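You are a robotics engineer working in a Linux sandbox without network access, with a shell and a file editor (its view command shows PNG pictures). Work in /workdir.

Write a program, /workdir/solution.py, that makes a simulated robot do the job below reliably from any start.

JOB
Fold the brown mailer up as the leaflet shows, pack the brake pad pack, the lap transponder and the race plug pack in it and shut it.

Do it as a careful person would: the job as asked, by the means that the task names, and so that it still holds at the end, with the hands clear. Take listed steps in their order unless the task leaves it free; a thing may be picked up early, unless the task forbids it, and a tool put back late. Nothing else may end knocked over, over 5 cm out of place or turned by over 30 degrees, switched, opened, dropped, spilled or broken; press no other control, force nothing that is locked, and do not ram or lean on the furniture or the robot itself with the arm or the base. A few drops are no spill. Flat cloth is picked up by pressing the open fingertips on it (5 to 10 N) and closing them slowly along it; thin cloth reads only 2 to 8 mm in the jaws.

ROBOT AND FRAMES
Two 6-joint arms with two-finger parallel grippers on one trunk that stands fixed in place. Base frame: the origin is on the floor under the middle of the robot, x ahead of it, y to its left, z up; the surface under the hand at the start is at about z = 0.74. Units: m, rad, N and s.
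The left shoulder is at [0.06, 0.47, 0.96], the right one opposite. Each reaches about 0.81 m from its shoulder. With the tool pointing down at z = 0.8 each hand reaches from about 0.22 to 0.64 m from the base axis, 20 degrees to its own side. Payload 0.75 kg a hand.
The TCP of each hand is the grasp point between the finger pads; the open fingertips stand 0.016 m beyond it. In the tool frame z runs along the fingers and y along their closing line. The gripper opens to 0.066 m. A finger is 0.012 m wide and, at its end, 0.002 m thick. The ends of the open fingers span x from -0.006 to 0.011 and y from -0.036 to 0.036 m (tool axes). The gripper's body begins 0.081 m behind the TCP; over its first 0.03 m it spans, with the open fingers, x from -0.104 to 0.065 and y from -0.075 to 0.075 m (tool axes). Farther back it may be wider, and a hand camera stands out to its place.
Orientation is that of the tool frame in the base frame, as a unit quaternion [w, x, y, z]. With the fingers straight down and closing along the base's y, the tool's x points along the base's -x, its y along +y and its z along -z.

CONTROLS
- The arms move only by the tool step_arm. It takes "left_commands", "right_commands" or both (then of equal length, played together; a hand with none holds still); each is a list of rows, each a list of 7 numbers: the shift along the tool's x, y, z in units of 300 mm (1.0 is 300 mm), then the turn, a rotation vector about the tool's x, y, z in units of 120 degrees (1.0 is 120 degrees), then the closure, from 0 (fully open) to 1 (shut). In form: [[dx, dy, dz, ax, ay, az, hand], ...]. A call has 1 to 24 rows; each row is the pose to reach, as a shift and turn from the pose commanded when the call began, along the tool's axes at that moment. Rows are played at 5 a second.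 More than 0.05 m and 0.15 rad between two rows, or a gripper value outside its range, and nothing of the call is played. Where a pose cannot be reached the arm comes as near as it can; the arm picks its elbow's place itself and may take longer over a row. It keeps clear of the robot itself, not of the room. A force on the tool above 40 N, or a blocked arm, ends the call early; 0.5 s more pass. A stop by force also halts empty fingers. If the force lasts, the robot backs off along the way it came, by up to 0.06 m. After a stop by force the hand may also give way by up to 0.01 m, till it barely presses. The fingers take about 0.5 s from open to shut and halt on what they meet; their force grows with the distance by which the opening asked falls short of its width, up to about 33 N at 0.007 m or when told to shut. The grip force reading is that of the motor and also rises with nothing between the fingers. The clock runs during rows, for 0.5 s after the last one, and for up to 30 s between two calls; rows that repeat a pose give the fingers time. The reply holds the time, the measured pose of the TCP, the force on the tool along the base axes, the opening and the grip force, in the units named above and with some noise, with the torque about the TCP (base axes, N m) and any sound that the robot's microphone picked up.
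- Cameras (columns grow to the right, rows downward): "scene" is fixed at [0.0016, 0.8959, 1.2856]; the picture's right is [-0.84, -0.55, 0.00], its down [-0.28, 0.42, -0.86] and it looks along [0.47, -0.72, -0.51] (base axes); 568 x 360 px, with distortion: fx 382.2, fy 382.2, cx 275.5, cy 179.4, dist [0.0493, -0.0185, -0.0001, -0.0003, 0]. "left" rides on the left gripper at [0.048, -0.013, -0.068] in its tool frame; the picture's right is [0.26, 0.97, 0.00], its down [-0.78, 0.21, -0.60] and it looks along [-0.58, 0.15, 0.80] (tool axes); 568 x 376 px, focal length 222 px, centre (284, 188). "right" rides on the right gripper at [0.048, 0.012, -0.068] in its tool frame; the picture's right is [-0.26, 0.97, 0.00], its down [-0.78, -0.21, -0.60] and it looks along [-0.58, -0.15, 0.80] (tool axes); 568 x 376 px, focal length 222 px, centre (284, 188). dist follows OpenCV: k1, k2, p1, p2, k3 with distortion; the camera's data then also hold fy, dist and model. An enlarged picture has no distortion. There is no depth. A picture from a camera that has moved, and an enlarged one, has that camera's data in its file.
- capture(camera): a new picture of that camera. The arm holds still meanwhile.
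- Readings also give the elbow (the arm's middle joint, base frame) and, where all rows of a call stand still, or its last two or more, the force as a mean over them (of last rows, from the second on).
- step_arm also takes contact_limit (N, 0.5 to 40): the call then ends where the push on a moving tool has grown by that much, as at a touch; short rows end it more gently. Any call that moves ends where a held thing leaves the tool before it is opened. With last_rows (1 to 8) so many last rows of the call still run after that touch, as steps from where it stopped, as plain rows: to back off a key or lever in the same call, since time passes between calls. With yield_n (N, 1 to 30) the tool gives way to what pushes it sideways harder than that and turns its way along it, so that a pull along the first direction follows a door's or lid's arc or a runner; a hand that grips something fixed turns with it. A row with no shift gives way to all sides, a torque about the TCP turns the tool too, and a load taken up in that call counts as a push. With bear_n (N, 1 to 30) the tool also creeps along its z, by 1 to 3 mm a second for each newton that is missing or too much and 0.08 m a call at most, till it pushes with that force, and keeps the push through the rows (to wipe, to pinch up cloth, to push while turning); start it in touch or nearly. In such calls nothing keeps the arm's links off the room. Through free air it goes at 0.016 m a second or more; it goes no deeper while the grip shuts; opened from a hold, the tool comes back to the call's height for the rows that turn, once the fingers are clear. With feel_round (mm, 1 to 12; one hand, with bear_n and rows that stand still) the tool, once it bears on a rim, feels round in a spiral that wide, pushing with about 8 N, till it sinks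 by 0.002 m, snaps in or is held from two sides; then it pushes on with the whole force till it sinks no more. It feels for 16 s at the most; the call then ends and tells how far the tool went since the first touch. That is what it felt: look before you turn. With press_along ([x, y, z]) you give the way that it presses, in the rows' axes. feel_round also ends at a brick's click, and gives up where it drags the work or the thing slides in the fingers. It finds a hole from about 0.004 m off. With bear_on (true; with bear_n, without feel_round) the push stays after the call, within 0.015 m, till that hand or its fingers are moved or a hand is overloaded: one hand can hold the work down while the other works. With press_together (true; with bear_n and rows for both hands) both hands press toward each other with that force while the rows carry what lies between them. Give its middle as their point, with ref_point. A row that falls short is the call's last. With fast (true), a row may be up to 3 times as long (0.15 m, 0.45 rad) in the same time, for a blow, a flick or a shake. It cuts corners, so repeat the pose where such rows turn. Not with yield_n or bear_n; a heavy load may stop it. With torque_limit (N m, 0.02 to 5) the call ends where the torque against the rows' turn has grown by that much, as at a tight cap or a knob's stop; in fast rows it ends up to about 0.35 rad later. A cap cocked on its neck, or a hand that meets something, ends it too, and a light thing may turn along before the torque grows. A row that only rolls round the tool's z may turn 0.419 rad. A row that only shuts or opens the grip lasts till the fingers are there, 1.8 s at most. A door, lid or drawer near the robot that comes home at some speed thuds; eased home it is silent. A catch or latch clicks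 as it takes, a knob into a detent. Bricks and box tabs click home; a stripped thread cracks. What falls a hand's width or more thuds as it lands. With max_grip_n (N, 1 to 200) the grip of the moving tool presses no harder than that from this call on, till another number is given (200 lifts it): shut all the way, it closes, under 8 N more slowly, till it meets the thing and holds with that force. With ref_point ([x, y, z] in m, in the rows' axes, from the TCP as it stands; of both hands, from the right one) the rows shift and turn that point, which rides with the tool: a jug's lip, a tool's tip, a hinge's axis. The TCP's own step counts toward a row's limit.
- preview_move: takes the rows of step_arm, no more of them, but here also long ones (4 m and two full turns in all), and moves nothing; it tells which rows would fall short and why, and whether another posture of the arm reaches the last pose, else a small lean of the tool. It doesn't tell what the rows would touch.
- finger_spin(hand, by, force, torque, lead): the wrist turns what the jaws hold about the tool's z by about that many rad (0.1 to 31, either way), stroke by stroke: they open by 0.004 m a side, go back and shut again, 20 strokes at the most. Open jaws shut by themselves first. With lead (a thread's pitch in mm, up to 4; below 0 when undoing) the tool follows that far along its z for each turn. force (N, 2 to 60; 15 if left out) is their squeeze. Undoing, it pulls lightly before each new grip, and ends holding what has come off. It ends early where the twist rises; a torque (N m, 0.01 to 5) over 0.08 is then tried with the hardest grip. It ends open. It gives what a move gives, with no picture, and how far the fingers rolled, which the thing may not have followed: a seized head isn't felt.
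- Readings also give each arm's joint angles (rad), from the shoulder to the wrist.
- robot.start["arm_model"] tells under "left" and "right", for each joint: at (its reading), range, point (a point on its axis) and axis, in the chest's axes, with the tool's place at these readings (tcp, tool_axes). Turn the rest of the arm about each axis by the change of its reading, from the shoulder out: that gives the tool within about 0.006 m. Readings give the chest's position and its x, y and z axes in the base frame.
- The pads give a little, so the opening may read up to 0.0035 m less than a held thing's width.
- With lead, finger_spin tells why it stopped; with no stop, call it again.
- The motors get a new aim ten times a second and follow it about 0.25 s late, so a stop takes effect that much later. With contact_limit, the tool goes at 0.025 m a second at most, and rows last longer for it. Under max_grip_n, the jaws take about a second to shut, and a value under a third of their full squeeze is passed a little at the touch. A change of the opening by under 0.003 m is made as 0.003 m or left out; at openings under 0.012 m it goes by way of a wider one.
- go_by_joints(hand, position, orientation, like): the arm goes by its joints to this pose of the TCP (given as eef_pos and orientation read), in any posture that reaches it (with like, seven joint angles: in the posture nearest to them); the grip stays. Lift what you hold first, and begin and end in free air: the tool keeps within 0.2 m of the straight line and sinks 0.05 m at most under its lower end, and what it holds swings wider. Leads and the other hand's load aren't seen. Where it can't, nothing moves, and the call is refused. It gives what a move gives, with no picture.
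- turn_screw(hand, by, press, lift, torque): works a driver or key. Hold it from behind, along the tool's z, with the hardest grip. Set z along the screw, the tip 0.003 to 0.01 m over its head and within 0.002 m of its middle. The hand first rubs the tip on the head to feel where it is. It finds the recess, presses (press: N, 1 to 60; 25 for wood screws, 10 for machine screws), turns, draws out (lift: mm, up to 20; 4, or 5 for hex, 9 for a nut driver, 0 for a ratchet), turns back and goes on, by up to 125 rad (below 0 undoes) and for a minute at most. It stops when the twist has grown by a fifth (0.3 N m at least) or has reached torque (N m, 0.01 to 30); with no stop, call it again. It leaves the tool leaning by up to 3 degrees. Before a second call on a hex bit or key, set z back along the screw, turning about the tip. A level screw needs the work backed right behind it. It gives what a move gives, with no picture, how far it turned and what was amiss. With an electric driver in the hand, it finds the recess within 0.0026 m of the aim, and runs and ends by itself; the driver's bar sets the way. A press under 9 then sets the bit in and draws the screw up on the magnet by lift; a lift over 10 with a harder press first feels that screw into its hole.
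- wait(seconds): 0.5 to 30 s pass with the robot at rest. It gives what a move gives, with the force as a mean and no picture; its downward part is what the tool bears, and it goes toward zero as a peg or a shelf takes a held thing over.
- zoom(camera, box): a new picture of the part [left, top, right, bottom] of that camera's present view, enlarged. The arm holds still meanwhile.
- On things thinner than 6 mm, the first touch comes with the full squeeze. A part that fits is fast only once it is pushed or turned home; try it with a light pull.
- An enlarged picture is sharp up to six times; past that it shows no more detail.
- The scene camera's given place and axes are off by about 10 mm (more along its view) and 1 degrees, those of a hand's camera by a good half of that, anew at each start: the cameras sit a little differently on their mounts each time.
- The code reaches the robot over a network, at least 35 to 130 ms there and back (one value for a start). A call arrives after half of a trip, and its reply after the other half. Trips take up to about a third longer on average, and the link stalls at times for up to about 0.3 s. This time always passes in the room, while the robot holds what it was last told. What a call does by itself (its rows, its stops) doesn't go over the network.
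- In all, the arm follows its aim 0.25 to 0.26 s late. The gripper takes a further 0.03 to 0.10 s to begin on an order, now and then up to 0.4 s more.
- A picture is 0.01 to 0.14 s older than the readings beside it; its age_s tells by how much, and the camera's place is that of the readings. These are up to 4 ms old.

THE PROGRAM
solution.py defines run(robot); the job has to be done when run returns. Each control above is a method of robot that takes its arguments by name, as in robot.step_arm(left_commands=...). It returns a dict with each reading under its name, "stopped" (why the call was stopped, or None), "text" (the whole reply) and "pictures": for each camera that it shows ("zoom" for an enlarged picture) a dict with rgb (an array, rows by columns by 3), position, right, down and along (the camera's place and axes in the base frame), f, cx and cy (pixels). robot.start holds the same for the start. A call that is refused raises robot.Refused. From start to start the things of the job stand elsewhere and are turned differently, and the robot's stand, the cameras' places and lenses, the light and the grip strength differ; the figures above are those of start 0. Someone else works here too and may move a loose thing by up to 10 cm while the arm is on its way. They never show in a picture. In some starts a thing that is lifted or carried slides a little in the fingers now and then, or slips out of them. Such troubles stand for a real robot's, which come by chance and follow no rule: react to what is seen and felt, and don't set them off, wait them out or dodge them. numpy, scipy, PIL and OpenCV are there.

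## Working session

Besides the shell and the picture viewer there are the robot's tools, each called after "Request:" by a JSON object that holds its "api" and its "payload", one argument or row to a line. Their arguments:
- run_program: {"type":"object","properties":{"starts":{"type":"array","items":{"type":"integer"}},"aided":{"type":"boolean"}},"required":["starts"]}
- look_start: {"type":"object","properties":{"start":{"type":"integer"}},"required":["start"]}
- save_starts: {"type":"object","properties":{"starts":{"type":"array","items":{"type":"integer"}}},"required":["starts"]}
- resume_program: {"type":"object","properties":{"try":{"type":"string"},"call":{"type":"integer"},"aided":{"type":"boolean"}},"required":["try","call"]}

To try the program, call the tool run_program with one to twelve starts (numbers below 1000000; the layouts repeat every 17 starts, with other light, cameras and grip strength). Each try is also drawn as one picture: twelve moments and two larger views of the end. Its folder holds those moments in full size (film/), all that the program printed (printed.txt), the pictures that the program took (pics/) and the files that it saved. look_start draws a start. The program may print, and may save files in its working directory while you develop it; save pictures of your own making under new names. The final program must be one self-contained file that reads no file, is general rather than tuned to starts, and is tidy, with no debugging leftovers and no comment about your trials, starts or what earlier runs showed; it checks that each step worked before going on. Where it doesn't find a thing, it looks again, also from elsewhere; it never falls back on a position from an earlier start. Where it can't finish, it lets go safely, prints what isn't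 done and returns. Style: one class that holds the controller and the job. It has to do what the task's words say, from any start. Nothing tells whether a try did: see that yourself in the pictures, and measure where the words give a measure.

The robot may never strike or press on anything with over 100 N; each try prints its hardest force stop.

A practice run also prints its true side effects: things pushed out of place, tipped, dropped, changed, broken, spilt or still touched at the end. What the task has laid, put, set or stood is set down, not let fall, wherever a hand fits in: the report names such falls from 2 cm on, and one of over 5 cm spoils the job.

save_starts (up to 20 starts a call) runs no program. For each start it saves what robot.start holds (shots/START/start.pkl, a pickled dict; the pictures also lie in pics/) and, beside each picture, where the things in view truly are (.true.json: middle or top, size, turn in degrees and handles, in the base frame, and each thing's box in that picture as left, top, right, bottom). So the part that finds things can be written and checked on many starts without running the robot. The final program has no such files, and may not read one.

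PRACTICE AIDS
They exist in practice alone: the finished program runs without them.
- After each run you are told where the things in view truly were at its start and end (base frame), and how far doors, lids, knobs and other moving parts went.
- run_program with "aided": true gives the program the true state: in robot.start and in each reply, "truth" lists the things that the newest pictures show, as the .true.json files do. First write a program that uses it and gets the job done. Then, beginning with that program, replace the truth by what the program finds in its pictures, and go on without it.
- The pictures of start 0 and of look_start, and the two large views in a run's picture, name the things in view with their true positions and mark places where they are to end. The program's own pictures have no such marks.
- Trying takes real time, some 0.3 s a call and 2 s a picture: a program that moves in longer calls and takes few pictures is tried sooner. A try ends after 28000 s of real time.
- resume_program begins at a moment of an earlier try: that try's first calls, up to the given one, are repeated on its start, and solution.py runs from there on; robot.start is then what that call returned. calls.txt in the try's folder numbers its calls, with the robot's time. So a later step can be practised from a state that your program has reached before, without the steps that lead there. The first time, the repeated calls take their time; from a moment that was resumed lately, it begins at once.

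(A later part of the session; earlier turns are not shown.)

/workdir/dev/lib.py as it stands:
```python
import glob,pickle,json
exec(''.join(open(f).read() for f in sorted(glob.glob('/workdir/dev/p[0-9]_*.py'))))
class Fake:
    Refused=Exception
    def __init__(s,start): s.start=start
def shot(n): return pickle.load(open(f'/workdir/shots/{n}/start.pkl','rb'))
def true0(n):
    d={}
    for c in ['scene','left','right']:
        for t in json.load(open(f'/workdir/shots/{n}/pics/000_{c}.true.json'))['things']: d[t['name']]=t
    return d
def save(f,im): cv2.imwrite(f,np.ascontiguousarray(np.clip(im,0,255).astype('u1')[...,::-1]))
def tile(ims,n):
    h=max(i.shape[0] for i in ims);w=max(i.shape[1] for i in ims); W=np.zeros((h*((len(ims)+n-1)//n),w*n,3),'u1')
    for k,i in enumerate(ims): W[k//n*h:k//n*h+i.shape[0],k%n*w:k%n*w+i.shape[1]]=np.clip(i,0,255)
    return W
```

```bash
cd /workdir && cat dev/p4_moves.py dev/p9_dev.py dev/e6.py dev/e10.py dev/e11.py
```

```text
    # ---------------------------------------------------------------- moves on the mailer

    def tool(self, hand, inward=0.0, back=0.0, spin=0.0):
        """Tool axes for fingers that slant inwards and towards the lid.

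        Without spin the jaws close along v and the camera is on the hand's own side; spin turns the camera
        from there towards the front.
        """
        side = SIDE[hand]
        inward, back, spin = np.radians([inward, back, spin])
        return rz(self.place[2]) @ rx(back) @ ry(side * inward) @ rz(-side * spin) @ np.diag([side, -side, -1.0])

    @staticmethod
    def toe(axes, gap, finger=None):
        """From the middle between the fingertips to the lowest tip: of both, or of the one that lies towards `finger`."""
        side = 0.0 if finger is None else np.sign(axes[:, 1] @ finger)
        across = side * gap / 2 if side else -np.clip(axes[2, 1] / 0.03, -1, 1) * (gap / 2 + 0.002)
        return axes @ [-0.005 * np.clip(axes[2, 0] / 0.1, -1, 1), across, 0]

    def on(self, hand, panel, point):
        """Where a point of the flat blank now is, with u counted towards this hand's side."""
        shift, axes = panel_frames(self.angles, self.base)[panel]
        return self.at(*(shift + axes @ (np.array(point, float) * [SIDE[hand], 1, 1])))

    def facing(self, hand, panel, vector):
        """A direction on the flat blank as it now lies on a panel."""
        return rz(self.place[2]) @ panel_frames(self.angles, self.base)[panel][1] @ (np.array(vector, float) * [SIDE[hand], 1, 1])

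    def swing(self, hand, panel, point, angles, axes, gap, finger=None, push=None, to_point=None, to_axes=None, step=6.0):
        """Rows that keep a fingertip on a point of a panel while its creases fold to these angles."""
        before = dict(self.angles)
        count = int(np.ceil(max(abs(angles[name] - before[name]) for name in angles) / step))
        point, rows = np.array(point, float), []
        slide = 0 if to_point is None else to_point - point
        roll = np.zeros(3) if to_axes is None else turn_vector(axes.T @ to_axes)
        for s in np.arange(1, count + 1) / count:
            self.angles.update({name: before[name] + s * (angle - before[name]) for name, angle in angles.items()})
            now = axes @ turn(roll * s)
            rows.append((self.on(hand, panel, point + s * slide) - self.toe(now, gap, finger), now, 1 - gap / FULL_OPEN,
                         None if push is None else self.facing(hand, panel, push)))
        return rows

    def against(self, hand, panel, point, axes, gap=0.0, finger=None):
        """The fingertips' place when a finger, or the shut pair, lies against a panel's outer face with its tip at `point`."""
        side = 0.0 if finger is None else np.sign(axes[:, 1] @ finger)
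        s = np.linspace(0, 1, 80)[:, None]
        flanks = np.vstack([(1 - s) * [x0, sign * y0, 0] + s * [x1, sign * y1, -51] for x0, x1 in ((-5.5, -22), (4.5, 19))
                            for y0, y1 in ((0, 5), (2, 26)) for sign in ((side,) if side else (-1, 1))])
        flat = np.array([SIDE[hand] * point[0], point[1], 0]) + flanks @ axes.T @ rz(self.place[2]) @ panel_frames(self.angles, self.base)[panel][1]
        outline = cv2.convexHull(np.array(PANELS[panel][3], np.float32))
        over = [cv2.pointPolygonTest(outline, (p[0], p[1]), False) >= 0 for p in flat]
        return self.on(hand, panel, (*point, -flat[over, 2].max())) - axes[:, 1] * side * gap / 2

    def sweep(self, hand, panel, creases, stops, finger=None, step=5.0):
        """Rows that push a panel round creases. A stop is their angles, the tip's point, the tool's slants, gap and force."""
        creases = [creases] if isinstance(creases, str) else creases
        rows, stops = [], [np.hstack(stop).astype(float) for stop in stops]
        for first, last in zip(stops[:1] + stops, stops):
            change = np.split(last - first, [-7, -5, -2])
            count = int(np.ceil(max(abs(change[0]).sum() / step, np.linalg.norm(change[1]) / 10, np.linalg.norm(change[2]) / 6,
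                                    abs(change[3][0]) / 0.008, 1)))
            for *angles, u, v, inward, back, spin, gap, force in np.linspace(first, last, count + 1)[1:]:
                self.angles.update(zip(creases, angles))
                axes = self.tool(hand, inward, back, spin)
                rows.append((self.against(hand, panel, (u, v), axes, gap, finger), axes, 1 - gap / FULL_OPEN,
                             self.facing(hand, panel, (0, 0, force))))
                self.trace(rows[-1])
        return rows

    def reach_goal(self, hand, within=0.0012, most=8.0, tries=5):
        """Presses on against a light resistance until the fingertips are at their goal."""
        tip, axes = self.goal[hand]
        push = np.zeros(3)
        for _ in range(tries):
            miss = tip - self.tip(hand)[0]
            if np.linalg.norm(miss) < within:
                break
            tcp, _, points, hinges = chain(hand, self.joints(hand))
            jacobian = np.cross(hinges, tcp + axes @ TIP - points).T
            push += 0.8 * np.linalg.solve(jacobian / STIFFNESS @ jacobian.T, miss)
            push *= min(1.0, most / np.linalg.norm(push))
            self.play(**{hand: [(tip, axes, self.closure[hand], push.copy())] * 2})
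        return push

    def hold(self, hand, u, v, axes, gap, force=HOLD, height=25):
        """Pins the card to the table with the fingertips."""
        tip = self.spot(hand, u, v, CARD) - self.toe(axes, gap)
        self.play(**{hand: self.route(hand, [dict(tip=tip + UP * height / 1000, axes=axes, gap=gap), dict(tip=tip + UP * 0.006, speed=0.08),
                                             dict(tip=tip, speed=0.03)] + [dict(push=-UP * force * s) for s in (0.3, 0.6, 1, 1)])})

    def lift_off(self, hand, height=25):
        self.play(**{hand: self.route(hand, [dict(), dict(), dict(tip=self.goal[hand][0] + UP * height / 1000, speed=0.08)])})

    def braced(self, hand, rows, force=HOLD):
        """Runs the rows of one hand while the other pins the card and takes up their push."""
        other = OTHER[hand]
        brace = [(*self.goal[other], self.closure[other], -UP * force - (0 if r[3] is None else r[3] * [0.9, 0.9, 0])) for r in rows]
        self.play(**{hand: rows, other: brace})

    def raise_edge(self, hand, panel, edge, way, axes, gap, crease, angle, rest, force=11.0):
        """Leans a fingertip against the cut edge of a flat panel and carries that edge up by friction."""
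        along = self.towards(hand, *way, 0)
        touch = self.on(hand, panel, (*edge, 0)) - self.toe(axes, gap, -along)
        clear = touch - along * 0.008
        self.play(**{hand: self.route(hand, [dict(tip=clear + UP * 0.025, axes=axes, gap=gap), dict(tip=clear + UP * 0.005, speed=0.07)])})
        self.settle(hand)
        self.play(**{hand: self.route(hand, [dict(tip=clear, speed=0.025), dict(push=-2 * UP), dict(tip=touch, speed=0.015, push=-2 * UP)])})
        self.braced(hand, self.route(hand, [dict(push=along * force * s - 2 * UP) for s in (0.25, 0.5, 0.75, 1, 1)]))
        shift, rows = (self.tip(hand)[0] - touch) * [1, 1, 0], []
        for to, step in ((0.6, 0.3), (2, 0.7), (5, 1.5), (angle, 2.5)):
            rows += self.swing(hand, panel, (*edge, 0), {crease: to}, axes, gap, -along, push=np.r_[way, 0] * force, step=step)
        self.braced(hand, [(r[0] + shift, *r[1:]) for r in rows])
        self.say("raised", cams=(hand,))
        rows = self.swing(hand, panel, (*edge, 0), {crease: rest}, axes, gap, -along, push=np.r_[way, 0] * force, step=4)
        self.braced(hand, [(r[0] + shift, *r[1:3], r[3] * s) for r, s in zip(rows, np.linspace(0.8, 0, len(rows)))])
        self.move(hand, self.goal[hand][0] - self.facing(hand, panel, (*way, 0)) * 0.012, speed=0.04)

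    def hop(self, hand, place, slants):
        """Goes by the joints to a place beside the mailer; the spin may be more than half a turn away."""
        tip = self.spot(hand, *place)
        near = solve_joints(hand, tip, self.tool(hand, *slants[:2]), np.array([0, 0.3, 1.5, 0, 1, 0]))
        near[5] += SIDE[hand] * np.radians(slants[2])
        self.jump(hand, tip, self.tool(hand, *slants), near)

    def park(self, *hands):
        """Takes hands to their places beside the mailer, from where their cameras overlook it."""
        self.play(free=True, **{h: self.line(h, self.spot(h, *PARK[0]), self.tool(h, *PARK[1]), FULL_OPEN) for h in hands})
    # dev helpers
    def trouble(self, text):
        print("TROUBLE", " | ".join(l for l in text.split("\n") if not l.startswith(("left_", "right_", "chest", "left joints", "right joints"))))
    def truth(self, reply=None):
        reply = self.seen if reply is None else reply
        return {t["name"].replace("brown mailer ", ""): t for t in reply.get("truth") or []}
    def say(self, label="", cams=("scene",), half=0.16, centre=(0, 20, 30)):
        d = {}
        for c in cams:
            if c == "scene":
                v = self.view_of("scene", self.scene0)
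                px, z = project(v, self.at(*centre)); h = half * v["f"] / z / 1.5
                H, W = v["image"].shape[:2]
                self.look("scene", [max(px[0] - 1.58 * h, 0), max(px[1] - h, 0), min(px[0] + 1.58 * h, W), min(px[1] + h, H)])
            else:
                self.look(c)
            d.update(self.truth())
        s = " ".join("%s=%.1f" % ("".join(w[0] for w in n.split()).upper() if " " in n else n, t["now"]) for n, t in sorted(d.items()) if "now" in t and abs(t["now"]) > .6)
        m = d.get("brown mailer")
        if m: s += " | M %s %s t%s" % (self.local(np.array(m["centre"])).round(0), round(m["yaw"] - np.degrees(self.place[2]), 1), m["tilt"])
        print("[%s t=%.0f]" % (label, self.reading["time"]), s, "|", " ".join("%s %s/%s" % (h[0], self.local(self.tip(h)[0]).round(1), (self.local(self.tip(h)[0]) - self.local(self.goal[h][0])).round(1)) for h in HANDS if self.tip(h)[0][2] < .9))
        return d
    def trace(self, row): pass
    def wait(self, t): self.reading = self.robot.wait(seconds=t)
    def fix(self, d):
        m = d.get("brown mailer")
        if m and m["tilt"] < 2: self.place = np.r_[np.array(m["centre"][:2]) - [.001, -.0005], np.radians(m["yaw"] + .7)]
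        for n, t in d.items():
            k = n.replace(" wall", "").replace("lid wing", "wing").replace(" flap", "")
            if "now" in t and k in self.angles: self.angles[k] = t["now"]
    def where(self, label, *hands):
        print("  ", label, " ".join("%s %s/%s g%.1f F%s" % (h[0], self.local(self.tip(h)[0]).round(1), (self.local(self.tip(h)[0]) - self.local(self.goal[h][0])).round(1), self.reading[h + "_gripper_width"] * 1000, (np.array(self.reading[h + "_force"]) @ rz(self.place[2])).round(0)) for h in hands), *[k for k in self.reading if not k.startswith(("left", "right", "chest", "time", "stopped", "text", "pictures", "truth"))])
    def dump(self, name):
        import pickle
        pickle.dump({k: v for k, v in self.__dict__.items() if k not in ("robot", "seen", "views")}, open(name + ".pkl", "wb"))
        print("DUMP", name, "t", self.reading["time"], "calls", getattr(self.robot, "n", None))

class Counting:
    def __init__(self, robot, n=0):
        self.r, self.n, self.start, self.Refused = robot, n, robot.start, robot.Refused
    def __getattr__(self, name):
        def call(**kw):
            self.n += 1
            return getattr(self.r, name)(**kw)
        return call
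np.set_printoptions(precision=4, suppress=True, linewidth=200)
L,R='left','right'
def front(s):
    A=s.tool(R,0,15,0); H=s.tool(L,35,0,0)
    s.play(left=s.line(L,s.spot(L,15,92,60),H,gap=.03),right=s.line(R,s.spot(R,10,-88,45),A,gap=.066))
    s.hold(L,0,92,H,.03)
    s.base='back'
    s.raise_edge(R,'front',(0,-103.7),(0,1),A,.066,'back',34,10)
    s.say('floor up',cams=(R,))
    B=s.tool(R,0,25,0); f=s.towards(R,0,-1,0); gap=.066; U=22
    toe=s.toe(B,gap,f)
    s.play(right=s.route(R,[dict(tip=s.spot(R,0,-113.5,25)-s.toe(A,.066,f),speed=.08),dict(tip=s.spot(R,U,-113.5,8)-toe,axes=B,gap=gap),dict(tip=s.spot(R,U,-113,2)-toe,speed=.05),dict(tip=s.spot(R,U,-106.5,1.5)-toe,speed=.04)]))
    s.lift_off(L,35); s.base='floor'; s.angles['front']=9
    s.hold(L,34,17,s.tool(L,41,0,0),.03)
    s.say('held',cams=(R,))
    st=[(9,(U,-104.5),(0,25,0),gap,4),(30,(U,-102),(6,23,0),gap,4),(70,(U,-100),(18,20,0),gap,3)]
    s.braced(R,s.sweep(R,'front','front',st,f,4)); s.wait(3); s.say('70',cams=(R,))
    low=(28,(U,-102),(14,23,0),gap,0)
    s.braced(R,s.sweep(R,'front','front',[st[-1],low],f,7))
    s.lift_off(L,15); s.hold(L,33,39,s.tool(L,33,0,0),.025,height=15)
    s.fix(s.say('reheld',cams=(R,)))
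    st=[low,(70,(U,-100),(16,25,2),.06,4),(100,(U,-100),(16,31,12),.04,4.5),(125,(U,-100),(16,35,18),.028,5),(152,(U,-100),(16,38,23),.018,5)]
    rows=s.sweep(R,'front','front',st,f)
    for a,b in ((0,15),(15,20),(20,99)): s.braced(R,rows[a:b]); s.say('seg',cams=(R,))
    s.wait(6)
    s.say('152',cams=(R,))
    s.braced(R,s.sweep(R,'front','front',[(*k[:4],k[4]*x) for k,x in zip(st[:0:-1],(1,.7,.2,0))],f,7))
    s.angles['front']=88
    s.fix(s.say('front',cams=(R,)))
    s.play(right=s.line(R,s.goal[R][0]+UP*.05))
def back(s):
    s.lift_off(L,80); W=(46,12,0); P=(60,238); H=s.tool(R,28,0,0)
    s.play(left=s.line(L,s.spot(L,90,205,80),s.tool(L,*W),gap=0),right=s.line(R,s.spot(R,20,-8,90),H,gap=.02))
    s.hold(R,0,-10,H,.02,force=8)
    d=s.towards(R,0,-.024,0); s.move(R,s.goal[R][0]+d,speed=.03,push=-8*UP+d*100); s.place[:2]+=d[:2]
    s.play(right=s.route(R,[dict(push=-UP*HOLD*k) for k in (.5,.8,1,1)]))
    s.fix(s.say('hold',cams=(L,)))
    low=s.spot(L,66,238,3)-s.toe(s.tool(L,*W),0)
    s.play(left=s.route(L,[dict(tip=low+s.towards(L,.015,0,.005)),dict(tip=low,speed=.04)]))
    s.say('under',cams=(L,))
    V=(55,0,0); mid=(72,(58,232),V,0,1); low=(33,(58,234),V,0,0)
    s.braced(L,s.sweep(L,'tuck','back',[(7,(64,238),W,0,0),(14,P,W,0,.5),(25,P,W,0,1),(45,(58,234),V,0,1),mid],step=3)); s.wait(4)
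    s.say('72',cams=(L,'scene'))
    s.braced(L,s.sweep(L,'tuck','back',[mid,low]))
    s.lift_off(R,75)
    s.move(R,s.spot(R,195,15,60),s.tool(R,32,0,0),gap=.06)
    s.hold(R,198,15,s.tool(R,32,0,0),.06)
    s.fix(s.say('reheld',cams=(L,)))
    st=[low,(76,(58,232),V,0,1),(120,(50,230),(45,-10,0),0,1),(144,(30,224),(22,0,0),0,1)]
    s.braced(L,s.sweep(L,'tuck','back',st,step=4))
    press=[(144,(30,210),(22,0,0),0,1),(146,(20,150),(22,0,0),0,2.5),(150,(10,120),(22,0,0),0,4)]
    s.braced(L,s.sweep(L,'lid','back',press)+s.sweep(L,'back','back',[(150,(10,112),(22,0,0),0,4),(151,(10,106),(22,0,0),0,7)])); s.wait(6)
    s.say('151',cams=(L,R,'scene'))
    s.braced(L,s.sweep(L,'lid','back',press[::-1])+s.sweep(L,'tuck','back',st[:0:-1]))
    s.angles['back']=88
    s.fix(s.say('back',cams=(L,'scene')))
def ears(s,h):
    o=OTHER[h]; word=h+' '; H=s.tool(o,32,0,0)
    s.move(o,s.spot(o,175,0,70),H,.06); s.hold(o,162,0,H,.06)
    s.fix(s.say('held',cams=(h,)))
    for name,sg,hs,T,top in ((word+'front ear',-1,(16,14,12),((48,-10,-22),(32,4,-53),(28,-13,-78)),156),(word+'back ear',1,(23,15,12),((52,-14,235),(45,1,265),(44,20,288)),158)):
        P=[(121,sg*(54+k)) for k in hs]; a=s.angles[name]
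        st=[(a-13,P[0],T[0],0,0),(a+8,P[0],T[0],0,1.5),(90,P[1],T[1],0,1.7),(top,P[2],T[2],0,2)]
        s.angles[name]=a-13; A=s.tool(h,*T[0]); first=s.against(h,name,P[0],A); s.angles[name]=a
        if sg>0: s.hop(h,ASIDE,T[0])
        out=first+s.towards(h,.03,0,.015)
        s.play(**{h:s.route(h,[dict(tip=out+s.towards(h,.04,0,.05),axes=A,gap=0),dict(tip=out),dict(tip=first,speed=.06)])})
        s.braced(h,s.sweep(h,name,name,st[:3],step=6)); s.say(name+' 90',cams=(h,o))
        s.braced(h,s.sweep(h,name,name,st[2:],step=6)); s.wait(6); s.say(name+' over',cams=(h,o))
        s.braced(h,s.sweep(h,name,name,[st[-1],(76,P[1],T[1],0,0)],step=8)); s.angles[name]=90
        s.move(h,s.goal[h][0]+s.towards(h,.06,0,.04))
        s.move(h,s.spot(h,*ASIDE),gap=.066); s.hop(h,*PARK)
        s.fix(s.say(name,cams=(h,)))
    s.lift_off(o,60); s.park(o)
def nudge(s,h):
    a=s.angles['front']; T=(25,5,0)
    st=[(a-16,(55,-97),T,0,0),(92,(55,-97),T,0,1)]
    rows=s.sweep(h,'front','front',st)
    s.play(**{h:s.route(h,[dict(tip=rows[0][0]+s.towards(h,.03,0,.05),axes=rows[0][1],gap=0),dict(tip=rows[0][0],speed=.08)])})
    s.braced(h,rows+rows[-1:]+rows[::-2]); s.angles['front']=87
    s.move(h,s.goal[h][0]+s.towards(h,.08,0,.07))
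    T=(55,0,0); w=h+' wing'; a=s.angles['back']
    rows=s.sweep(h,w,'back',[(a-9,(112,176),T,0,0),(87.5-.55*s.angles['lid'],(112,176),T,0,.3)],step=2)
    s.play(**{h:s.route(h,[dict(tip=s.spot(h,170,0,130),axes=rows[0][1]),dict(tip=rows[0][0]+s.towards(h,.045,0,.01)),dict(tip=rows[0][0],speed=.08)])})
    s.braced(h,rows+rows[-1:]+rows[::-2])
    s.move(h,s.goal[h][0]+s.towards(h,.06,0,.01)); s.park(h)
def side(s,h,first):
    o=OTHER[h]; w=h+' '; H=s.tool(o,10,18,-86); V=-8
    s.move(o,s.spot(o,60,-35,110),H,0); s.move(o,s.spot(o,42,-24,60)); s.hold(o,33,V,H,0)
    if first: nudge(s,h)
    s.fix(s.say('held',cams=(h,'scene')))
    A=s.tool(h,15,0,90)
    s.raise_edge(h,w+'inner',(210.5,V),(-1,0),A,.066,w+'top',58,20)
    s.move(h,s.goal[h][0]+UP*.04)
    s.angles[w+'top']=s.angles[w+'inner']=9
    s.fix(s.say('bent',cams=(h,)))
    s.dump('bent')
def roll(s,h):
    o=OTHER[h]; w=h+' '; V=-6; C=[w+n for n in ('outer','top','inner')]; I=w+'inner'; out=s.towards(h,1,0,0)
    T=(45,0,90); A=s.tool(h,*T); toe=s.toe(A,.066,out)
    s.play(**{h:s.route(h,[dict(tip=s.spot(h,222,V,25)-toe,axes=A,gap=.066),dict(tip=s.spot(h,220,V,6)-toe,speed=.06),dict(tip=s.spot(h,219,V,1.4)-toe,speed=.025),dict(push=-2*UP),dict(tip=s.spot(h,203,V,1.4)-toe,speed=.03,push=-2*UP)])})
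    s.say('under',cams=(h,))
    st=[((1,1,7),(201,V),T,.066,1),((10,6,15),(197,V),T,.066,1.4),((48,6,18),(194,V),T,.066,1.4)]
    s.braced(h,s.sweep(h,I,C,st,out)); s.wait(2); s.say('48',cams=(h,'scene'))
    s.braced(h,s.sweep(h,I,C,[st[-1],((12,0,5),(196,V),T,.066,0)],out,8))
    s.angles.update(zip(C,(20,2,8)))
    s.move(h,s.goal[h][0]+out*.04)
    s.fix(s.say('rest',cams=(h,'scene')))
    a=[s.angles[n] for n in C]
    st=[((a[0]-8,*a[1:]),(197,V),(47,0,0),0,0),((45,6,18),(192,V),(48,0,0),0,1.4),((90,8,20),(190,V),(38,8,-22),0,1.6),((90,62,23),(187,V),(38,11,-31),0,3.5)]
    rows=s.sweep(h,I,C,st[:3])
    s.play(**{h:s.route(h,[dict(tip=rows[0][0]+out*.035+UP*.012,axes=rows[0][1],gap=0),dict(tip=rows[0][0],speed=.06)])})
    s.braced(h,rows); s.say('up',cams=(h,'scene'))
    s.braced(h,s.sweep(h,I,C,st[2:])); s.wait(2); s.say('over',cams=(h,'scene'))
    s.lift_off(o,10); s.move(o,s.spot(o,50,-12,62),s.tool(o,32,12,-70)); s.move(o,s.spot(o,120,-30,100)); s.park(o)
    s.say('free',cams=(o,'scene'))
    s.dump('over')
    P=(-6,12,-90); st=[st[-1],((90,65,23),(192,V),P,0,3.5),((90,65,23),(192,V),P,.066,3.5),((90,88,25),(192,V),P,.062,3.5),((90,90,45),(192,V),P,.038,3.5),((90,90,70),(194,V),P,.024,2)]
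    s.play(**{h:s.sweep(h,I,C,st[:2])})
    s.play(**{h:s.sweep(h,I,C,st[1:3],-out)}); s.say('opened',cams=(o,'scene'))
    for k in (2,3,4):
        s.play(**{h:[(*r[:3],r[3]*UP) for r in s.sweep(h,I,C,st[k:k+2],-out)]}); s.say('down',cams=(o,'scene'))
    s.move(h,s.spot(h,85,V,18),gap=.008); s.where('near',h)
    s.grip(h,0,rows=4); s.where('pinch',h); s.trouble(s.reading['text']); s.say('pinched',cams=(o,'scene'))
    s.angles.update(zip(C,(90,90,90)))
    s.grip(h,.035); s.say('let go',cams=(o,'scene'))
    s.move(h,s.goal[h][0]-s.goal[h][1][:,2]*.07); s.park(h); s.fix(s.say('side',cams=(h,o))); s.dump('side')
def job(s):
    roll(s,'right')
def run(robot):
    s=resumed(robot); job(s)
```

```bash
cd /workdir && cat dev/build.py dev/dry.py dev/opt.py dev/pics.py dev/geo.py; ls runs | tail -5; ls runs/037_start5 runs/037_start5/pics; cat runs/037_start5/printed.txt
```

```text
"""build.py exp.py [state.pkl] -> solution.py (dev build)"""
import sys,glob,pickle,base64,zlib
src=''.join(open(f).read() for f in sorted(glob.glob('/workdir/dev/p[0-9]_*.py')))
if len(sys.argv)>2:
    st=pickle.load(open(sys.argv[2],'rb'))
    st['reading']={k:v for k,v in st['reading'].items() if k!='pictures'}
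    if 'scene0' in st:
        import numpy as np
        st['scene0']=dict(st['scene0'],rgb=np.zeros_like(st['scene0']['rgb']))
    src+='\nSTATE=%r\n'%base64.b64encode(zlib.compress(pickle.dumps(st)))
    src+='''
def resumed(robot):
    import pickle,base64,zlib
    s=Packer(robot); s.__dict__.update(pickle.loads(zlib.decompress(base64.b64decode(STATE)))); s.robot=Counting(robot); return s
'''
if len(sys.argv)>1: src+='\n'+open(sys.argv[1]).read()
open('/workdir/solution.py','w').write(src)
"""dry.py exp.py x y yaw | dry.py exp.py state.pkl"""
import sys
exec(open('/workdir/dev/lib.py').read()); exec(open('/workdir/dev/geo.py').read()); exec(open(sys.argv[1]).read())
s=Dry([float(a) for a in sys.argv[2:5]] if len(sys.argv)>4 else (.361,.004,-90))
for h in HANDS: s.jump(h,[.36,-SIDE[h]*.15,.88],lean(SIDE[h]*60,10,SIDE[h]*70))
if len(sys.argv)==3:
    st=pickle.load(open(sys.argv[2],'rb')); p=Packer(s.robot); p.__dict__.update(st)
    s.place,s.angles,s.closure,s.goal,s.base=p.place,p.angles,p.closure,p.goal,p.base
    for h in HANDS: s.jump(h,*p.goal[h],near=p.joints(h))
job(s); s.say('end')
pickle.dump(s.film,open('/tmp/film.pkl','wb'))
"""pose optimiser: opt(fn, {name:(start,lo,hi)}) ; fn(s,P) returns (frames, extra penalty); frame=(angles, {hand:(tip,axes,gap)}, allowed set)"""
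import os; os.environ['OMP_NUM_THREADS']='1'; os.environ['OPENBLAS_NUM_THREADS']='1'
exec(open('/workdir/dev/lib.py').read()); exec(open('/workdir/dev/geo.py').read())
from types import SimpleNamespace as NS
import multiprocessing as mp
L,R='left','right'
NEAR={L:np.array([-.8,.6,1.5,-.1,.9,1.]),R:np.array([.8,.6,1.5,.1,.9,-1.])}
def need(k):
    if k[0]=='hands': return .02
    if k[1] in('q4',): return .014
    if k[1] in('limit',): return .006
    if k[1] in('reach',): return .012
    if k[1]=='f': return .006
    return .014
def measure(s,frames):
    s.worst={}; s.film=[]; out={}; last={}
    for fr in frames:
        ang,poses,ok=fr[:3]; s.worst={}; s.base=fr[3] if len(fr)>3 else 'floor'
        for h in HANDS:
            tip,A,gap=poses.get(h) or (np.array([.3,-SIDE[h]*.4,1.]),lean(SIDE[h]*60,10),0)
            q=solve_joints(h,tip-A@TIP,A,NEAR[h])
            if q is None:
                w=tip-A@TIP-A[:,2]*HAND-SHOULDER[h]; s.note((h[0],'reach',''),.603-np.linalg.norm(w)-.005); q=NEAR[h]*[0,0,1,1,1,1]
            if q[4]<0: q=wrap(q+[0,0,0,np.pi,-2*q[4],np.pi])
            if h in last: q[5]=last[h]+wrap(q[5]-last[h])
            last[h]=q[5]; s.q[h]=q; s.closure[h]=1-gap/FULL_OPEN
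        s.check(dict(s.zero,**ang))
        for k,d in s.worst.items():
            if k[1]=='f' and (k[0],k[2]) in ok: d+=.0075
            out[k]=min(out.get(k,9),d-need(k))
    return out
def _f(x):
    P=NS(**dict(zip(_names,x))); _s.angles=dict(_s.zero); _s.base='floor'
    frames,extra=_fn(_s,P); m=measure(_s,frames)
    return sum((min(d,0)*1000)**2 for d in m.values())+extra
def opt(fn,bounds,place=(.39,0,-90),gens=14,pop=32,show=True):
    global _s,_fn,_names
    _s=Dry(place); _s.zero=dict(_s.angles); _fn=fn; _names=list(bounds); x,lo,hi=np.array(list(bounds.values()),float).T
    rng=np.random.default_rng(0); sd=(hi-lo)/4; best=(_f(x),x); C=np.diag(sd**2+1e-12)
    if gens:
      with mp.Pool(os.cpu_count()) as pool:
        for g in range(gens):
            X=np.clip(rng.multivariate_normal(x,C,pop),lo,hi); X[0]=best[1]; f=np.array(pool.map(_f,X)); o=f.argsort()[:pop//4]
            if f[o[0]]<=best[0]: best=(f[o[0]],X[o[0]])
            D=X[o]-x; C=.6*C+.4*D.T@D/len(o); x=X[o].mean(0)
    x=best[1].round(0); P=NS(**dict(zip(_names,x))); _s.angles=dict(_s.zero); frames,extra=fn(_s,P); m=measure(_s,frames)
    print(fn.__name__,'cost %.0f extra %.0f'%(best[0],extra),' '.join('%s=%.0f'%kv for kv in zip(_names,x)))
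    print('    short:','; '.join('%s %.0f'%(' '.join(k),d*1000) for k,d in sorted(m.items(),key=lambda x:x[1])[:7] if d<.001))
    return _s.film
def held(s,h,u,v,A,gap): return (s.spot(h,u,v,CARD)-s.toe(A,gap),A,gap)
def flank_gap(s,h,panel,tip,A,above):
    """how far (mm) the shut fingers' flanks, higher than `above` on the wall, stay off the panel's outer face"""
    t=np.linspace(0,1,60)[:,None]
    fl=np.vstack([(1-t)*[x0,sg*2,0]+t*[x1,sg*26,-51] for x0,x1 in ((-5.5,-22),(4.5,19)) for sg in (-1,1)])
    sh,ax=panel_frames(s.angles)[panel]; f=(s.local(tip+fl@A.T/1000)-sh)@ax
    o=np.array(PANELS[panel][3],np.float32)
    m=np.array([cv2.pointPolygonTest(o,(p[0],p[1]),False)>=0 for p in f]); hi=np.abs(f[:,1])-54>above
    return f[m&~hi,2].max()-f[m&hi,2].max() if (m&hi).any() else 9
def _g(x):
    _s.angles=dict(_s.zero); fr,ok=_fn(_s,x)
    if not ok: return (-99,'')
    m=measure(_s,fr); m={k:d for k,d in m.items() if not (k[1]=='f' and (k[0],k[2]) in fr[0][2])}; k=min(m,key=m.get); return (m[k]*1000,' '.join(k))
def scan(fn,grid,place=(.375,0,-90),top=6):
    """fn(s,x)->(frames, ok); prints the grid points with the best worst margin"""
    global _s,_fn
    import itertools
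    _s=Dry(place); _s.zero=dict(_s.angles); _fn=fn; X=list(itertools.product(*grid))
    with mp.Pool(2) as pool: r=pool.map(_g,X,8)
    o=sorted(range(len(X)),key=lambda i:-r[i][0])
    print(' | '.join('%s %.0f %s'%(X[i],*r[i]) for i in o[:top]))
"""pics.py run first count cols [scale] : montage of the run's pictures (negative first counts from the end)"""
import sys,glob,cv2,numpy as np
run=glob.glob('/workdir/runs/%03d_*'%int(sys.argv[1]))[0]; fs=sorted(glob.glob(run+'/pics/*.png'),key=lambda f:int(f.split('/')[-1].split('_')[0]))
if len(sys.argv)>6: fs=[f for f in fs if any(k in f for k in sys.argv[6].split(','))]
a=int(sys.argv[2]); n=int(sys.argv[3]); c=int(sys.argv[4]); sc=float(sys.argv[5]) if len(sys.argv)>5 else 1
fs=fs[a:][:n]; ims=[cv2.resize(cv2.imread(f),None,fx=sc,fy=sc,interpolation=cv2.INTER_AREA) for f in fs]
h=max(i.shape[0] for i in ims);w=max(i.shape[1] for i in ims); W=np.zeros((h*((len(ims)+c-1)//c),w*c,3),'u1')
for k,(i,f) in enumerate(zip(ims,fs)):
    i=(255*(i/255.)**.8).astype('u1'); cv2.putText(i,f.split('/')[-1][:-4],(3,14),0,.45,(0,255,255),1); W[k//c*h:k//c*h+i.shape[0],k%c*w:k%c*w+i.shape[1]]=i
cv2.imwrite('/tmp/a.png',W)
# dev only: hand and box geometry for clearance checks and drawings
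from scipy.spatial import ConvexHull
def boxpts(x,y,z): return np.array([(a,b,c) for a in x for b in y for c in z],float)
def hand_parts(hand,gap):
    g=gap*500; P={}
    for s,n in ((-1,'f-'),(1,'f+')):
        P[n]=np.vstack([boxpts((-2.5,7.5),(s*g,s*(g+2)),(16,)),boxpts((-19,22),(s*(g+5),s*(g+26)),(-35,)),boxpts((-19,22),(s*(g+7),s*(g+28)),(-60,))])
        P[n+'c']=boxpts((-20,22),(s*(g+4),s*(g+32)),(-60,-85))
    P['rail']=boxpts((-24,26),(-75,75),(-81,-108))
    P['house']=np.vstack([boxpts((-104,-60),(-23,23),(-81,-125)),boxpts((-25,),(-23,23),(-105,-135))])
    c=MOUNT[hand][0]*1000
    P['cam']=np.vstack([boxpts((42,65),(c[1]-13,c[1]+13),(-65,-90))])
    P['wrist']=boxpts((-30,35),(-30,30),(-108,-225))
    return {k:v/1000 for k,v in P.items()}
def draw_hand(im,view,hand,tip,axes,gap,col=(0,255,0)):
    for n,p in hand_parts(hand,gap).items():
        px=project(view,tip+(p-TIP)@axes.T)[0]
        cv2.polylines(im,[cv2.convexHull(px.astype(np.int32))],True,col,1)

def planes(p):
    return ConvexHull(p).equations
def cloud(p,step=.005):
    h=ConvexHull(p); out=[]
    for t in p[h.simplices]:
        n=int(max(np.linalg.norm(t[0]-t[1]),np.linalg.norm(t[0]-t[2]),np.linalg.norm(t[1]-t[2]))/step)+1
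        out+=[t[0]+(t[1]-t[0])*i/n+(t[2]-t[0])*j/n for i in range(n+1) for j in range(n+1-i)]
    return np.unique(np.round(np.array(out)/step*2),axis=0)*step/2
_pp={}
def panel_cloud(n):
    if n not in _pp:
        o=np.array(PANELS[n][3],float); pts=[]
        for a,b in zip(o,np.roll(o,-1,0)):
            k=int(np.linalg.norm(b-a)/2)+1; pts+=[a+(b-a)*i/k for i in range(k)]
        pts+=[(u,v) for u in np.arange(o[:,0].min(),o[:,0].max(),5) for v in np.arange(o[:,1].min(),o[:,1].max(),5) if cv2.pointPolygonTest(o.astype('f4'),(float(u),float(v)),False)>0]
        _pp[n]=np.c_[np.array(pts),np.full(len(pts),CARD/2)]
    return _pp[n]
_hp={}
def parts(hand,gap):
    k=(hand,round(gap,3))
    if k not in _hp: _hp[k]={n:(planes(p),p,cloud(p,.008)) for n,p in hand_parts(hand,gap).items()}
    return _hp[k]
def dist(eq,pts): return (pts@eq[:,:3].T+eq[:,3]).max(1).min()
from scipy.spatial import cKDTree
class Dry(Packer):
    """runs the job's motions on ideal arms and reports reach and clearance"""
    def __init__(s,place,start=5):
        Packer.__init__(s,Fake(shot(start))); s.place=np.array([place[0],place[1],np.radians(place[2])])
        s.q={h:Packer.joints(s,h) for h in HANDS}; s.worst={}; s.track=[]; s.label='start'; s.rows=0; s.film=[]; s.reading=dict(s.reading)
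    def joints(s,h): return s.q[h] if hasattr(s,'q') else Packer.joints(s,h)
    def note(s,k,d):
        s.worst[k]=min(s.worst.get(k,9),d)
    def check(s,angles):
        F=panel_frames(angles,s.base); o,R=s.frame(); clouds={}; names={}; fore={}
        for h in HANDS:
            tcp,A,pts,_=chain(h,s.q[h]); P=parts(h,FULL_OPEN*(1-s.closure[h]))
            clouds[h]=np.vstack([tcp+c@A.T for _,_,c in P.values()]); names[h]=sum([[n]*len(c) for n,(_,_,c) in P.items()],[])
            fore[h]=np.linspace(pts[2],pts[3],40)
            for pn in PANELS:
                w=o+(F[pn][0]+panel_cloud(pn)@F[pn][1].T)@R.T/1000; l=(w-tcp)@A
                if np.linalg.norm(l-[0,0,-.07],axis=1).min()>.17: continue
                for n,(eq,_,_) in P.items(): s.note((h[0],n[:1] if n[0]=='f' else n,pn),dist(eq,l)-.0014)
            for n,(_,p,c) in P.items():
                w=tcp+c@A.T
                if n[0]!='f': s.note((h[0],n,'TABLE'),w[:,2].min()-TABLE)
                s.note((h[0],n,'PLATFORM'),np.maximum(w[:,0]-.185,w[:,2]-.845).min())
            s.note((h[0],'q4',''),abs(s.q[h][4])*.04); s.note((h[0],'reach',''),.603-np.linalg.norm(pts[3]-pts[0]))
            s.note((h[0],'limit',''),(np.minimum(s.q[h]-JOINT_LOW,JOINT_HIGH-s.q[h])-[0,0,0,0,0,.26]).min()*.1)
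        d,i=cKDTree(clouds['left']).query(clouds['right']); j=d.argmin()
        s.note(('hands','L'+names['left'][i[j]],'R'+names['right'][j]),d[j]-.015)
        for h in HANDS:
            s.note(('hands',h[0]+'fore',''),cKDTree(fore[h]).query(clouds[OTHER[h]])[0].min()-.05)
            for pn in PANELS:
                w=o+(F[pn][0]+panel_cloud(pn)@F[pn][1].T)@R.T/1000
                s.note((h[0],'fore',pn),cKDTree(fore[h]).query(w[::3])[0].min()-.035)
        s.film.append((s.label,dict(angles),{h:(s.q[h].copy(),s.closure[h]) for h in HANDS},s.place.copy(),s.base))
    def play(s,free=False,squeeze=None,**paths):
        n=max(len(r) for r in paths.values()); s.rows+=n+2.5
        for k in range(n):
            ang=s.angles
            for h,rows in paths.items():
                r=rows[min(k,len(rows)-1)]; q=s.joints_for(h,r[0],r[1],s.q[h])
                if q is None: s.note((h[0],'UNREACHABLE',''),-1)
                else:
                    if np.abs(q-s.q[h]).max()>.6: s.note((h[0],'FLIP',''),-np.abs(q-s.q[h]).max()/1000)
                    s.q[h]=q
                s.goal[h],s.closure[h]=r[:2],r[2]
                s.reading[h+'_gripper_width']=FULL_OPEN*(1-r[2])
                ang=next((a for t,a in s.track if np.linalg.norm(t-r[0])<1e-7),ang)
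            s.check(ang)
        s.track=[]
    def swing(s,hand,panel,point,angles,*a,**k):
        before=dict(s.angles); rows=Packer.swing(s,hand,panel,point,angles,*a,**k)
        for i,r in enumerate(rows):
            f=(i+1)/len(rows); s.track.append((r[0],{n:before[n]+f*(s.angles[n]-before[n]) for n in before}))
        return rows
    def trace(s,r): s.track.append((r[0],dict(s.angles)))
    def wait(s,t): s.rows+=t*5
    def fix(s,d): pass
    def send(s,steps,squeeze=None): s.rows+=len(steps)+2.5
    def jump(s,hand,tip,axes,near=None):
        q=s.joints_for(hand,np.asarray(tip,float),axes,s.q[hand] if near is None else near); s.goal[hand]=(np.asarray(tip,float),axes)
        if q is None: return s.note((hand[0],'UNREACHABLE','jump'),-1)
        for k in np.linspace(s.q[hand],q,10)[1 if s.rows else 9:]:
            s.q[hand]=k
            if s.rows: s.check(s.angles)
    def settle(s,*a,**k): pass
    def reach_goal(s,*a,**k): pass
    def where(s,*a,**k): pass
    def dump(s,*a,**k): pass
    def say(s,label='',*a,**k):
        bad=[(k,d) for k,d in s.worst.items() if d<(float(__import__("os").environ.get("M",.012)) if k[1]!="f" else -.0005 if k[2]=='floor' else .003)]
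        print('%-14s t=%3.0f'%(label,s.rows*.2),'; '.join('%s %.0f'%(' '.join(x for x in k if x),d*1000) for k,d in sorted(bad,key=lambda x:x[1])[:9]))
        s.worst={}; s.label=label
def sketch(frame,az=-60,el=30,size=380,scale=.95):
    label,angles,hands,place,base=frame; F=panel_frames(angles,base); R=rz(place[2]); o=np.array([place[0],place[1],TABLE])
    C=(rz(np.radians(az+90))@rx(np.radians(90-el))); faces=[]
    for n in PANELS:
        faces.append((F[n][0]+np.c_[np.array(PANELS[n][3]),np.full(len(PANELS[n][3]),1.4)]@F[n][1].T,(215,170,115)))
    for h,(q,c) in hands.items():
        tcp,A=chain(h,q)[:2]
        for n,p in hand_parts(h,FULL_OPEN*(1-c)).items():
            w=(tcp+p@A.T-o)@R*1000; faces+=[(w[t],(90,110,200) if h=='left' else (90,170,110)) for t in ConvexHull(p).simplices]
    im=np.full((size,size,3),245.); zb=np.full((size,size),-1e9); Y,X=np.mgrid[:size,:size]
    for p,col in faces:
        c=(p-[0,10,80])@C*scale; px=np.c_[size/2+c[:,0],size/2-c[:,1]]; nrm=unit(np.cross(c-c.mean(0),np.roll(c,-1,0)-c.mean(0)).sum(0))
        if abs(nrm[2])<.02: continue
        m=np.zeros((size,size),'u1'); cv2.fillPoly(m,[np.round(px).astype('i4')],1)
        if len(p)>3: cv2.polylines(m,[np.round(px).astype('i4')],True,2)
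        z=c[0,2]-(nrm[0]*(X-size/2-c[0,0])+nrm[1]*(size/2-Y-c[0,1]))/nrm[2]; k=(m>0)&(z>zb); zb[k]=z[k]
        im[k]=np.array(col)*(.55+.45*abs(nrm@unit([.3,.5,.8]))); im[k&(m==2)]=40
    im=im.astype('u1'); cv2.putText(im,label,(3,14),0,.45,(0,0,0),1); return im
033_start5
034_start5
035_start5
036_start5
037_start5
runs/037_start5:
calls.txt
film
film.png
over.pkl
pics
printed.txt
side.pkl
solution.py

runs/037_start5/pics:
226_right.json
226_right.png
229_right.json
229_right.png
232_right.json
232_right.png
233_zoom.json
233_zoom.png
236_right.json
236_right.png
237_zoom.json
237_zoom.png
241_right.json
241_right.png
242_zoom.json
242_zoom.png
245_right.json
245_right.png
246_zoom.json
246_zoom.png
251_left.json
251_left.png
252_zoom.json
252_zoom.png
256_left.json
256_left.png
257_zoom.json
257_zoom.png
259_left.json
259_left.png
260_zoom.json
260_zoom.png
262_left.json
262_left.png
263_zoom.json
263_zoom.png
265_left.json
265_left.png
266_zoom.json
266_zoom.png
269_left.json
269_left.png
270_zoom.json
270_zoom.png
272_left.json
272_left.png
273_zoom.json
273_zoom.png
276_right.json
276_right.png
277_left.json
277_left.png
[under t=323] BW=85.3 FW=85.0 LBE=91.2 LFE=100.2 lid=6.0 RBE=90.5 RFE=96.3 RIW=5.8 | M [0. 1. 1.] -0.7 t0 | l [-31.6  -2.3   2.9]/[ 1.8  1.  -1.7] r [190.6  -0.1  24.5]/[10.9  5.9 -0.2]
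[48 t=329] BW=85.3 FW=85.0 LBE=91.2 LFE=100.2 RBE=90.5 RFE=96.3 RIW=16.3 ROW=46.1 RWT=9.3 | M [0. 1. 1.] -0.7 t0 | l [-31.6  -2.4   3.1]/[ 1.8  0.8 -1.6] r [121.6  -5.7 112. ]/[-0.5  0.3  0.4]
[rest t=333] BW=85.3 FW=85.0 LBE=91.2 LFE=100.2 lid=6.0 RBE=90.5 RFE=96.3 RIW=8.7 ROW=22.1 RWT=2.2 | M [0. 1. 1.] -0.7 t0 | l [-31.5  -2.3   3. ]/[ 1.9  0.9 -1.7] r [211.   -5.   42.7]/[-0.6  1.  -1. ]
[up t=342] BW=85.3 FW=85.0 LBE=91.2 LFE=100.2 lid=6.0 RBE=90.5 RFE=96.3 RIW=16.2 ROW=90.5 RWT=9.4 | M [0. 1. 1.] -0.7 t0 | l [-31.4  -2.2   3. ]/[ 2.   1.  -1.7] r [ 72.4  -6.7 100.2]/[-1.4 -0.7 -0.4]
[over t=348] BW=85.2 FW=85.0 LBE=91.2 LFE=100.2 lid=6.0 RBE=90.6 RFE=96.3 RIW=23.2 ROW=88.0 RWT=64.0 | M [0. 1. 1.] -0.7 t0 | l [-31.3  -2.3   3. ]/[ 2.1  0.9 -1.6] r [50.3 -6.9 69.8]/[ 0.4 -0.9 -0.5]
[free t=355] BW=85.1 FW=84.4 LBE=91.2 LFE=100.2 lid=6.0 RBE=90.6 RFE=96.3 RIW=21.8 ROW=88.1 RWT=66.5 | M [0. 2. 1.] -0.7 t0 | r [50.9 -6.9 68.9]/[ 0.9 -0.9 -1.5]
DUMP over t 355.2 calls 24
[opened t=361] BW=85.1 FW=84.4 LFE=100.1 lid=6.0 RBE=90.6 RFE=96.2 RIW=19.3 ROW=82.1 RWT=78.5 | M [-1.  1.  1.] -0.7 t0 | r [77.8 -8.4 67.4]/[ 0.5 -1.7 -3.4]
[down t=363] BW=85.1 FW=85.4 LFE=100.1 lid=6.0 RBE=90.6 RFE=103.4 RIW=35.5 ROW=86.5 RWT=75.8 | M [-1.  1.  1.] -0.7 t0 | r [73.4 -6.9 54.4]/[-3.2 -0.2  3.1]
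[down t=365] BW=84.7 FW=86.5 LBE=91.0 LFE=100.0 lid=5.8 RBE=90.7 RFE=96.4 RIW=54.0 ROW=90.0 RWT=83.1 | M [2. 2. 1.] -0.7 t0 | r [72.  -5.8 37.2]/[-0.2  0.6  0. ]
[down t=367] BW=85.0 FW=86.4 LBE=91.0 LFE=99.9 lid=5.6 RBE=89.5 RFE=92.0 RIW=65.4 ROW=89.9 RWT=94.8 | M [0. 2. 1.] 0.3 t0 | r [76.9 -6.1 25.7]/[-1.4  0.1  1. ]
   near r [79.8 -5.2 25. ]/[-5.2  0.8  7. ] g9.2 F[-7.  2.  0.]
   pinch r [79.7 -5.2 24.9]/[-5.3  0.8  6.9] g8.5 F[-11.   5.   4.]
TROUBLE time: 370.3
[pinched t=370] BW=84.9 FW=86.4 LBE=90.9 LFE=99.8 lid=5.5 RBE=89.9 RFE=89.9 RIW=111.2 ROW=90.4 RWT=68.8 | M [-4.  3.  1.] 0.3 t0 | r [79.7 -5.2 24.9]/[-5.3  0.8  6.9]
[let go t=372] BW=84.9 FW=86.3 LBE=90.9 LFE=99.8 lid=5.3 RBE=89.1 RFE=89.3 RIW=85.6 ROW=87.7 RWT=68.3 | M [8. 1. 1.] 1.3 t0 | r [82.8 -6.1 22.3]/[-2.2 -0.1  4.3]
[side t=377] LBE=90.9 LFE=99.7 LWT=0.7 RBE=87.2 RFE=89.2 RIW=60.6 ROW=51.6 RWT=49.6 | M [  5. -27.   1.] -5.7 t0 | 
DUMP side t 377.2 calls 48
```

```bash
cd /workdir && python3 dev/pics.py 37 -10 8 2 1.0 && cat dev/lib.py && tail -30 runs/037_start5/calls.txt
```

```text
import glob,pickle,json
exec(''.join(open(f).read() for f in sorted(glob.glob('/workdir/dev/p[0-9]_*.py'))))
class Fake:
    Refused=Exception
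    def __init__(s,start): s.start=start
def shot(n): return pickle.load(open(f'/workdir/shots/{n}/start.pkl','rb'))
def true0(n):
    d={}
    for c in ['scene','left','right']:
        for t in json.load(open(f'/workdir/shots/{n}/pics/000_{c}.true.json'))['things']: d[t['name']]=t
    return d
def save(f,im): cv2.imwrite(f,np.ascontiguousarray(np.clip(im,0,255).astype('u1')[...,::-1]))
def tile(ims,n):
    h=max(i.shape[0] for i in ims);w=max(i.shape[1] for i in ims); W=np.zeros((h*((len(ims)+n-1)//n),w*n,3),'u1')
    for k,i in enumerate(ims): W[k//n*h:k//n*h+i.shape[0],k%n*w:k%n*w+i.shape[1]]=np.clip(i,0,255)
    return W
206 349.1 s step_arm
207 350.7 s step_arm
208 351.9 s step_arm
209 355.2 s step_arm
210 355.3 s capture
211 355.4 s zoom
212 358.8 s step_arm
213 361.4 s step_arm
214 361.5 s capture
215 361.6 s zoom
216 363.4 s step_arm
217 363.4 s capture
218 363.5 s zoom
219 365.3 s step_arm
220 365.4 s capture
221 365.5 s zoom
222 367.3 s step_arm
223 367.4 s capture
224 367.4 s zoom
225 368.7 s step_arm
226 370.3 s step_arm
227 370.4 s capture
228 370.4 s zoom
229 371.8 s step_arm
230 371.9 s capture
231 372.0 s zoom
232 373.2 s step_arm
233 377.2 s step_arm
234 377.2 s capture
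235 377.3 s capture
```

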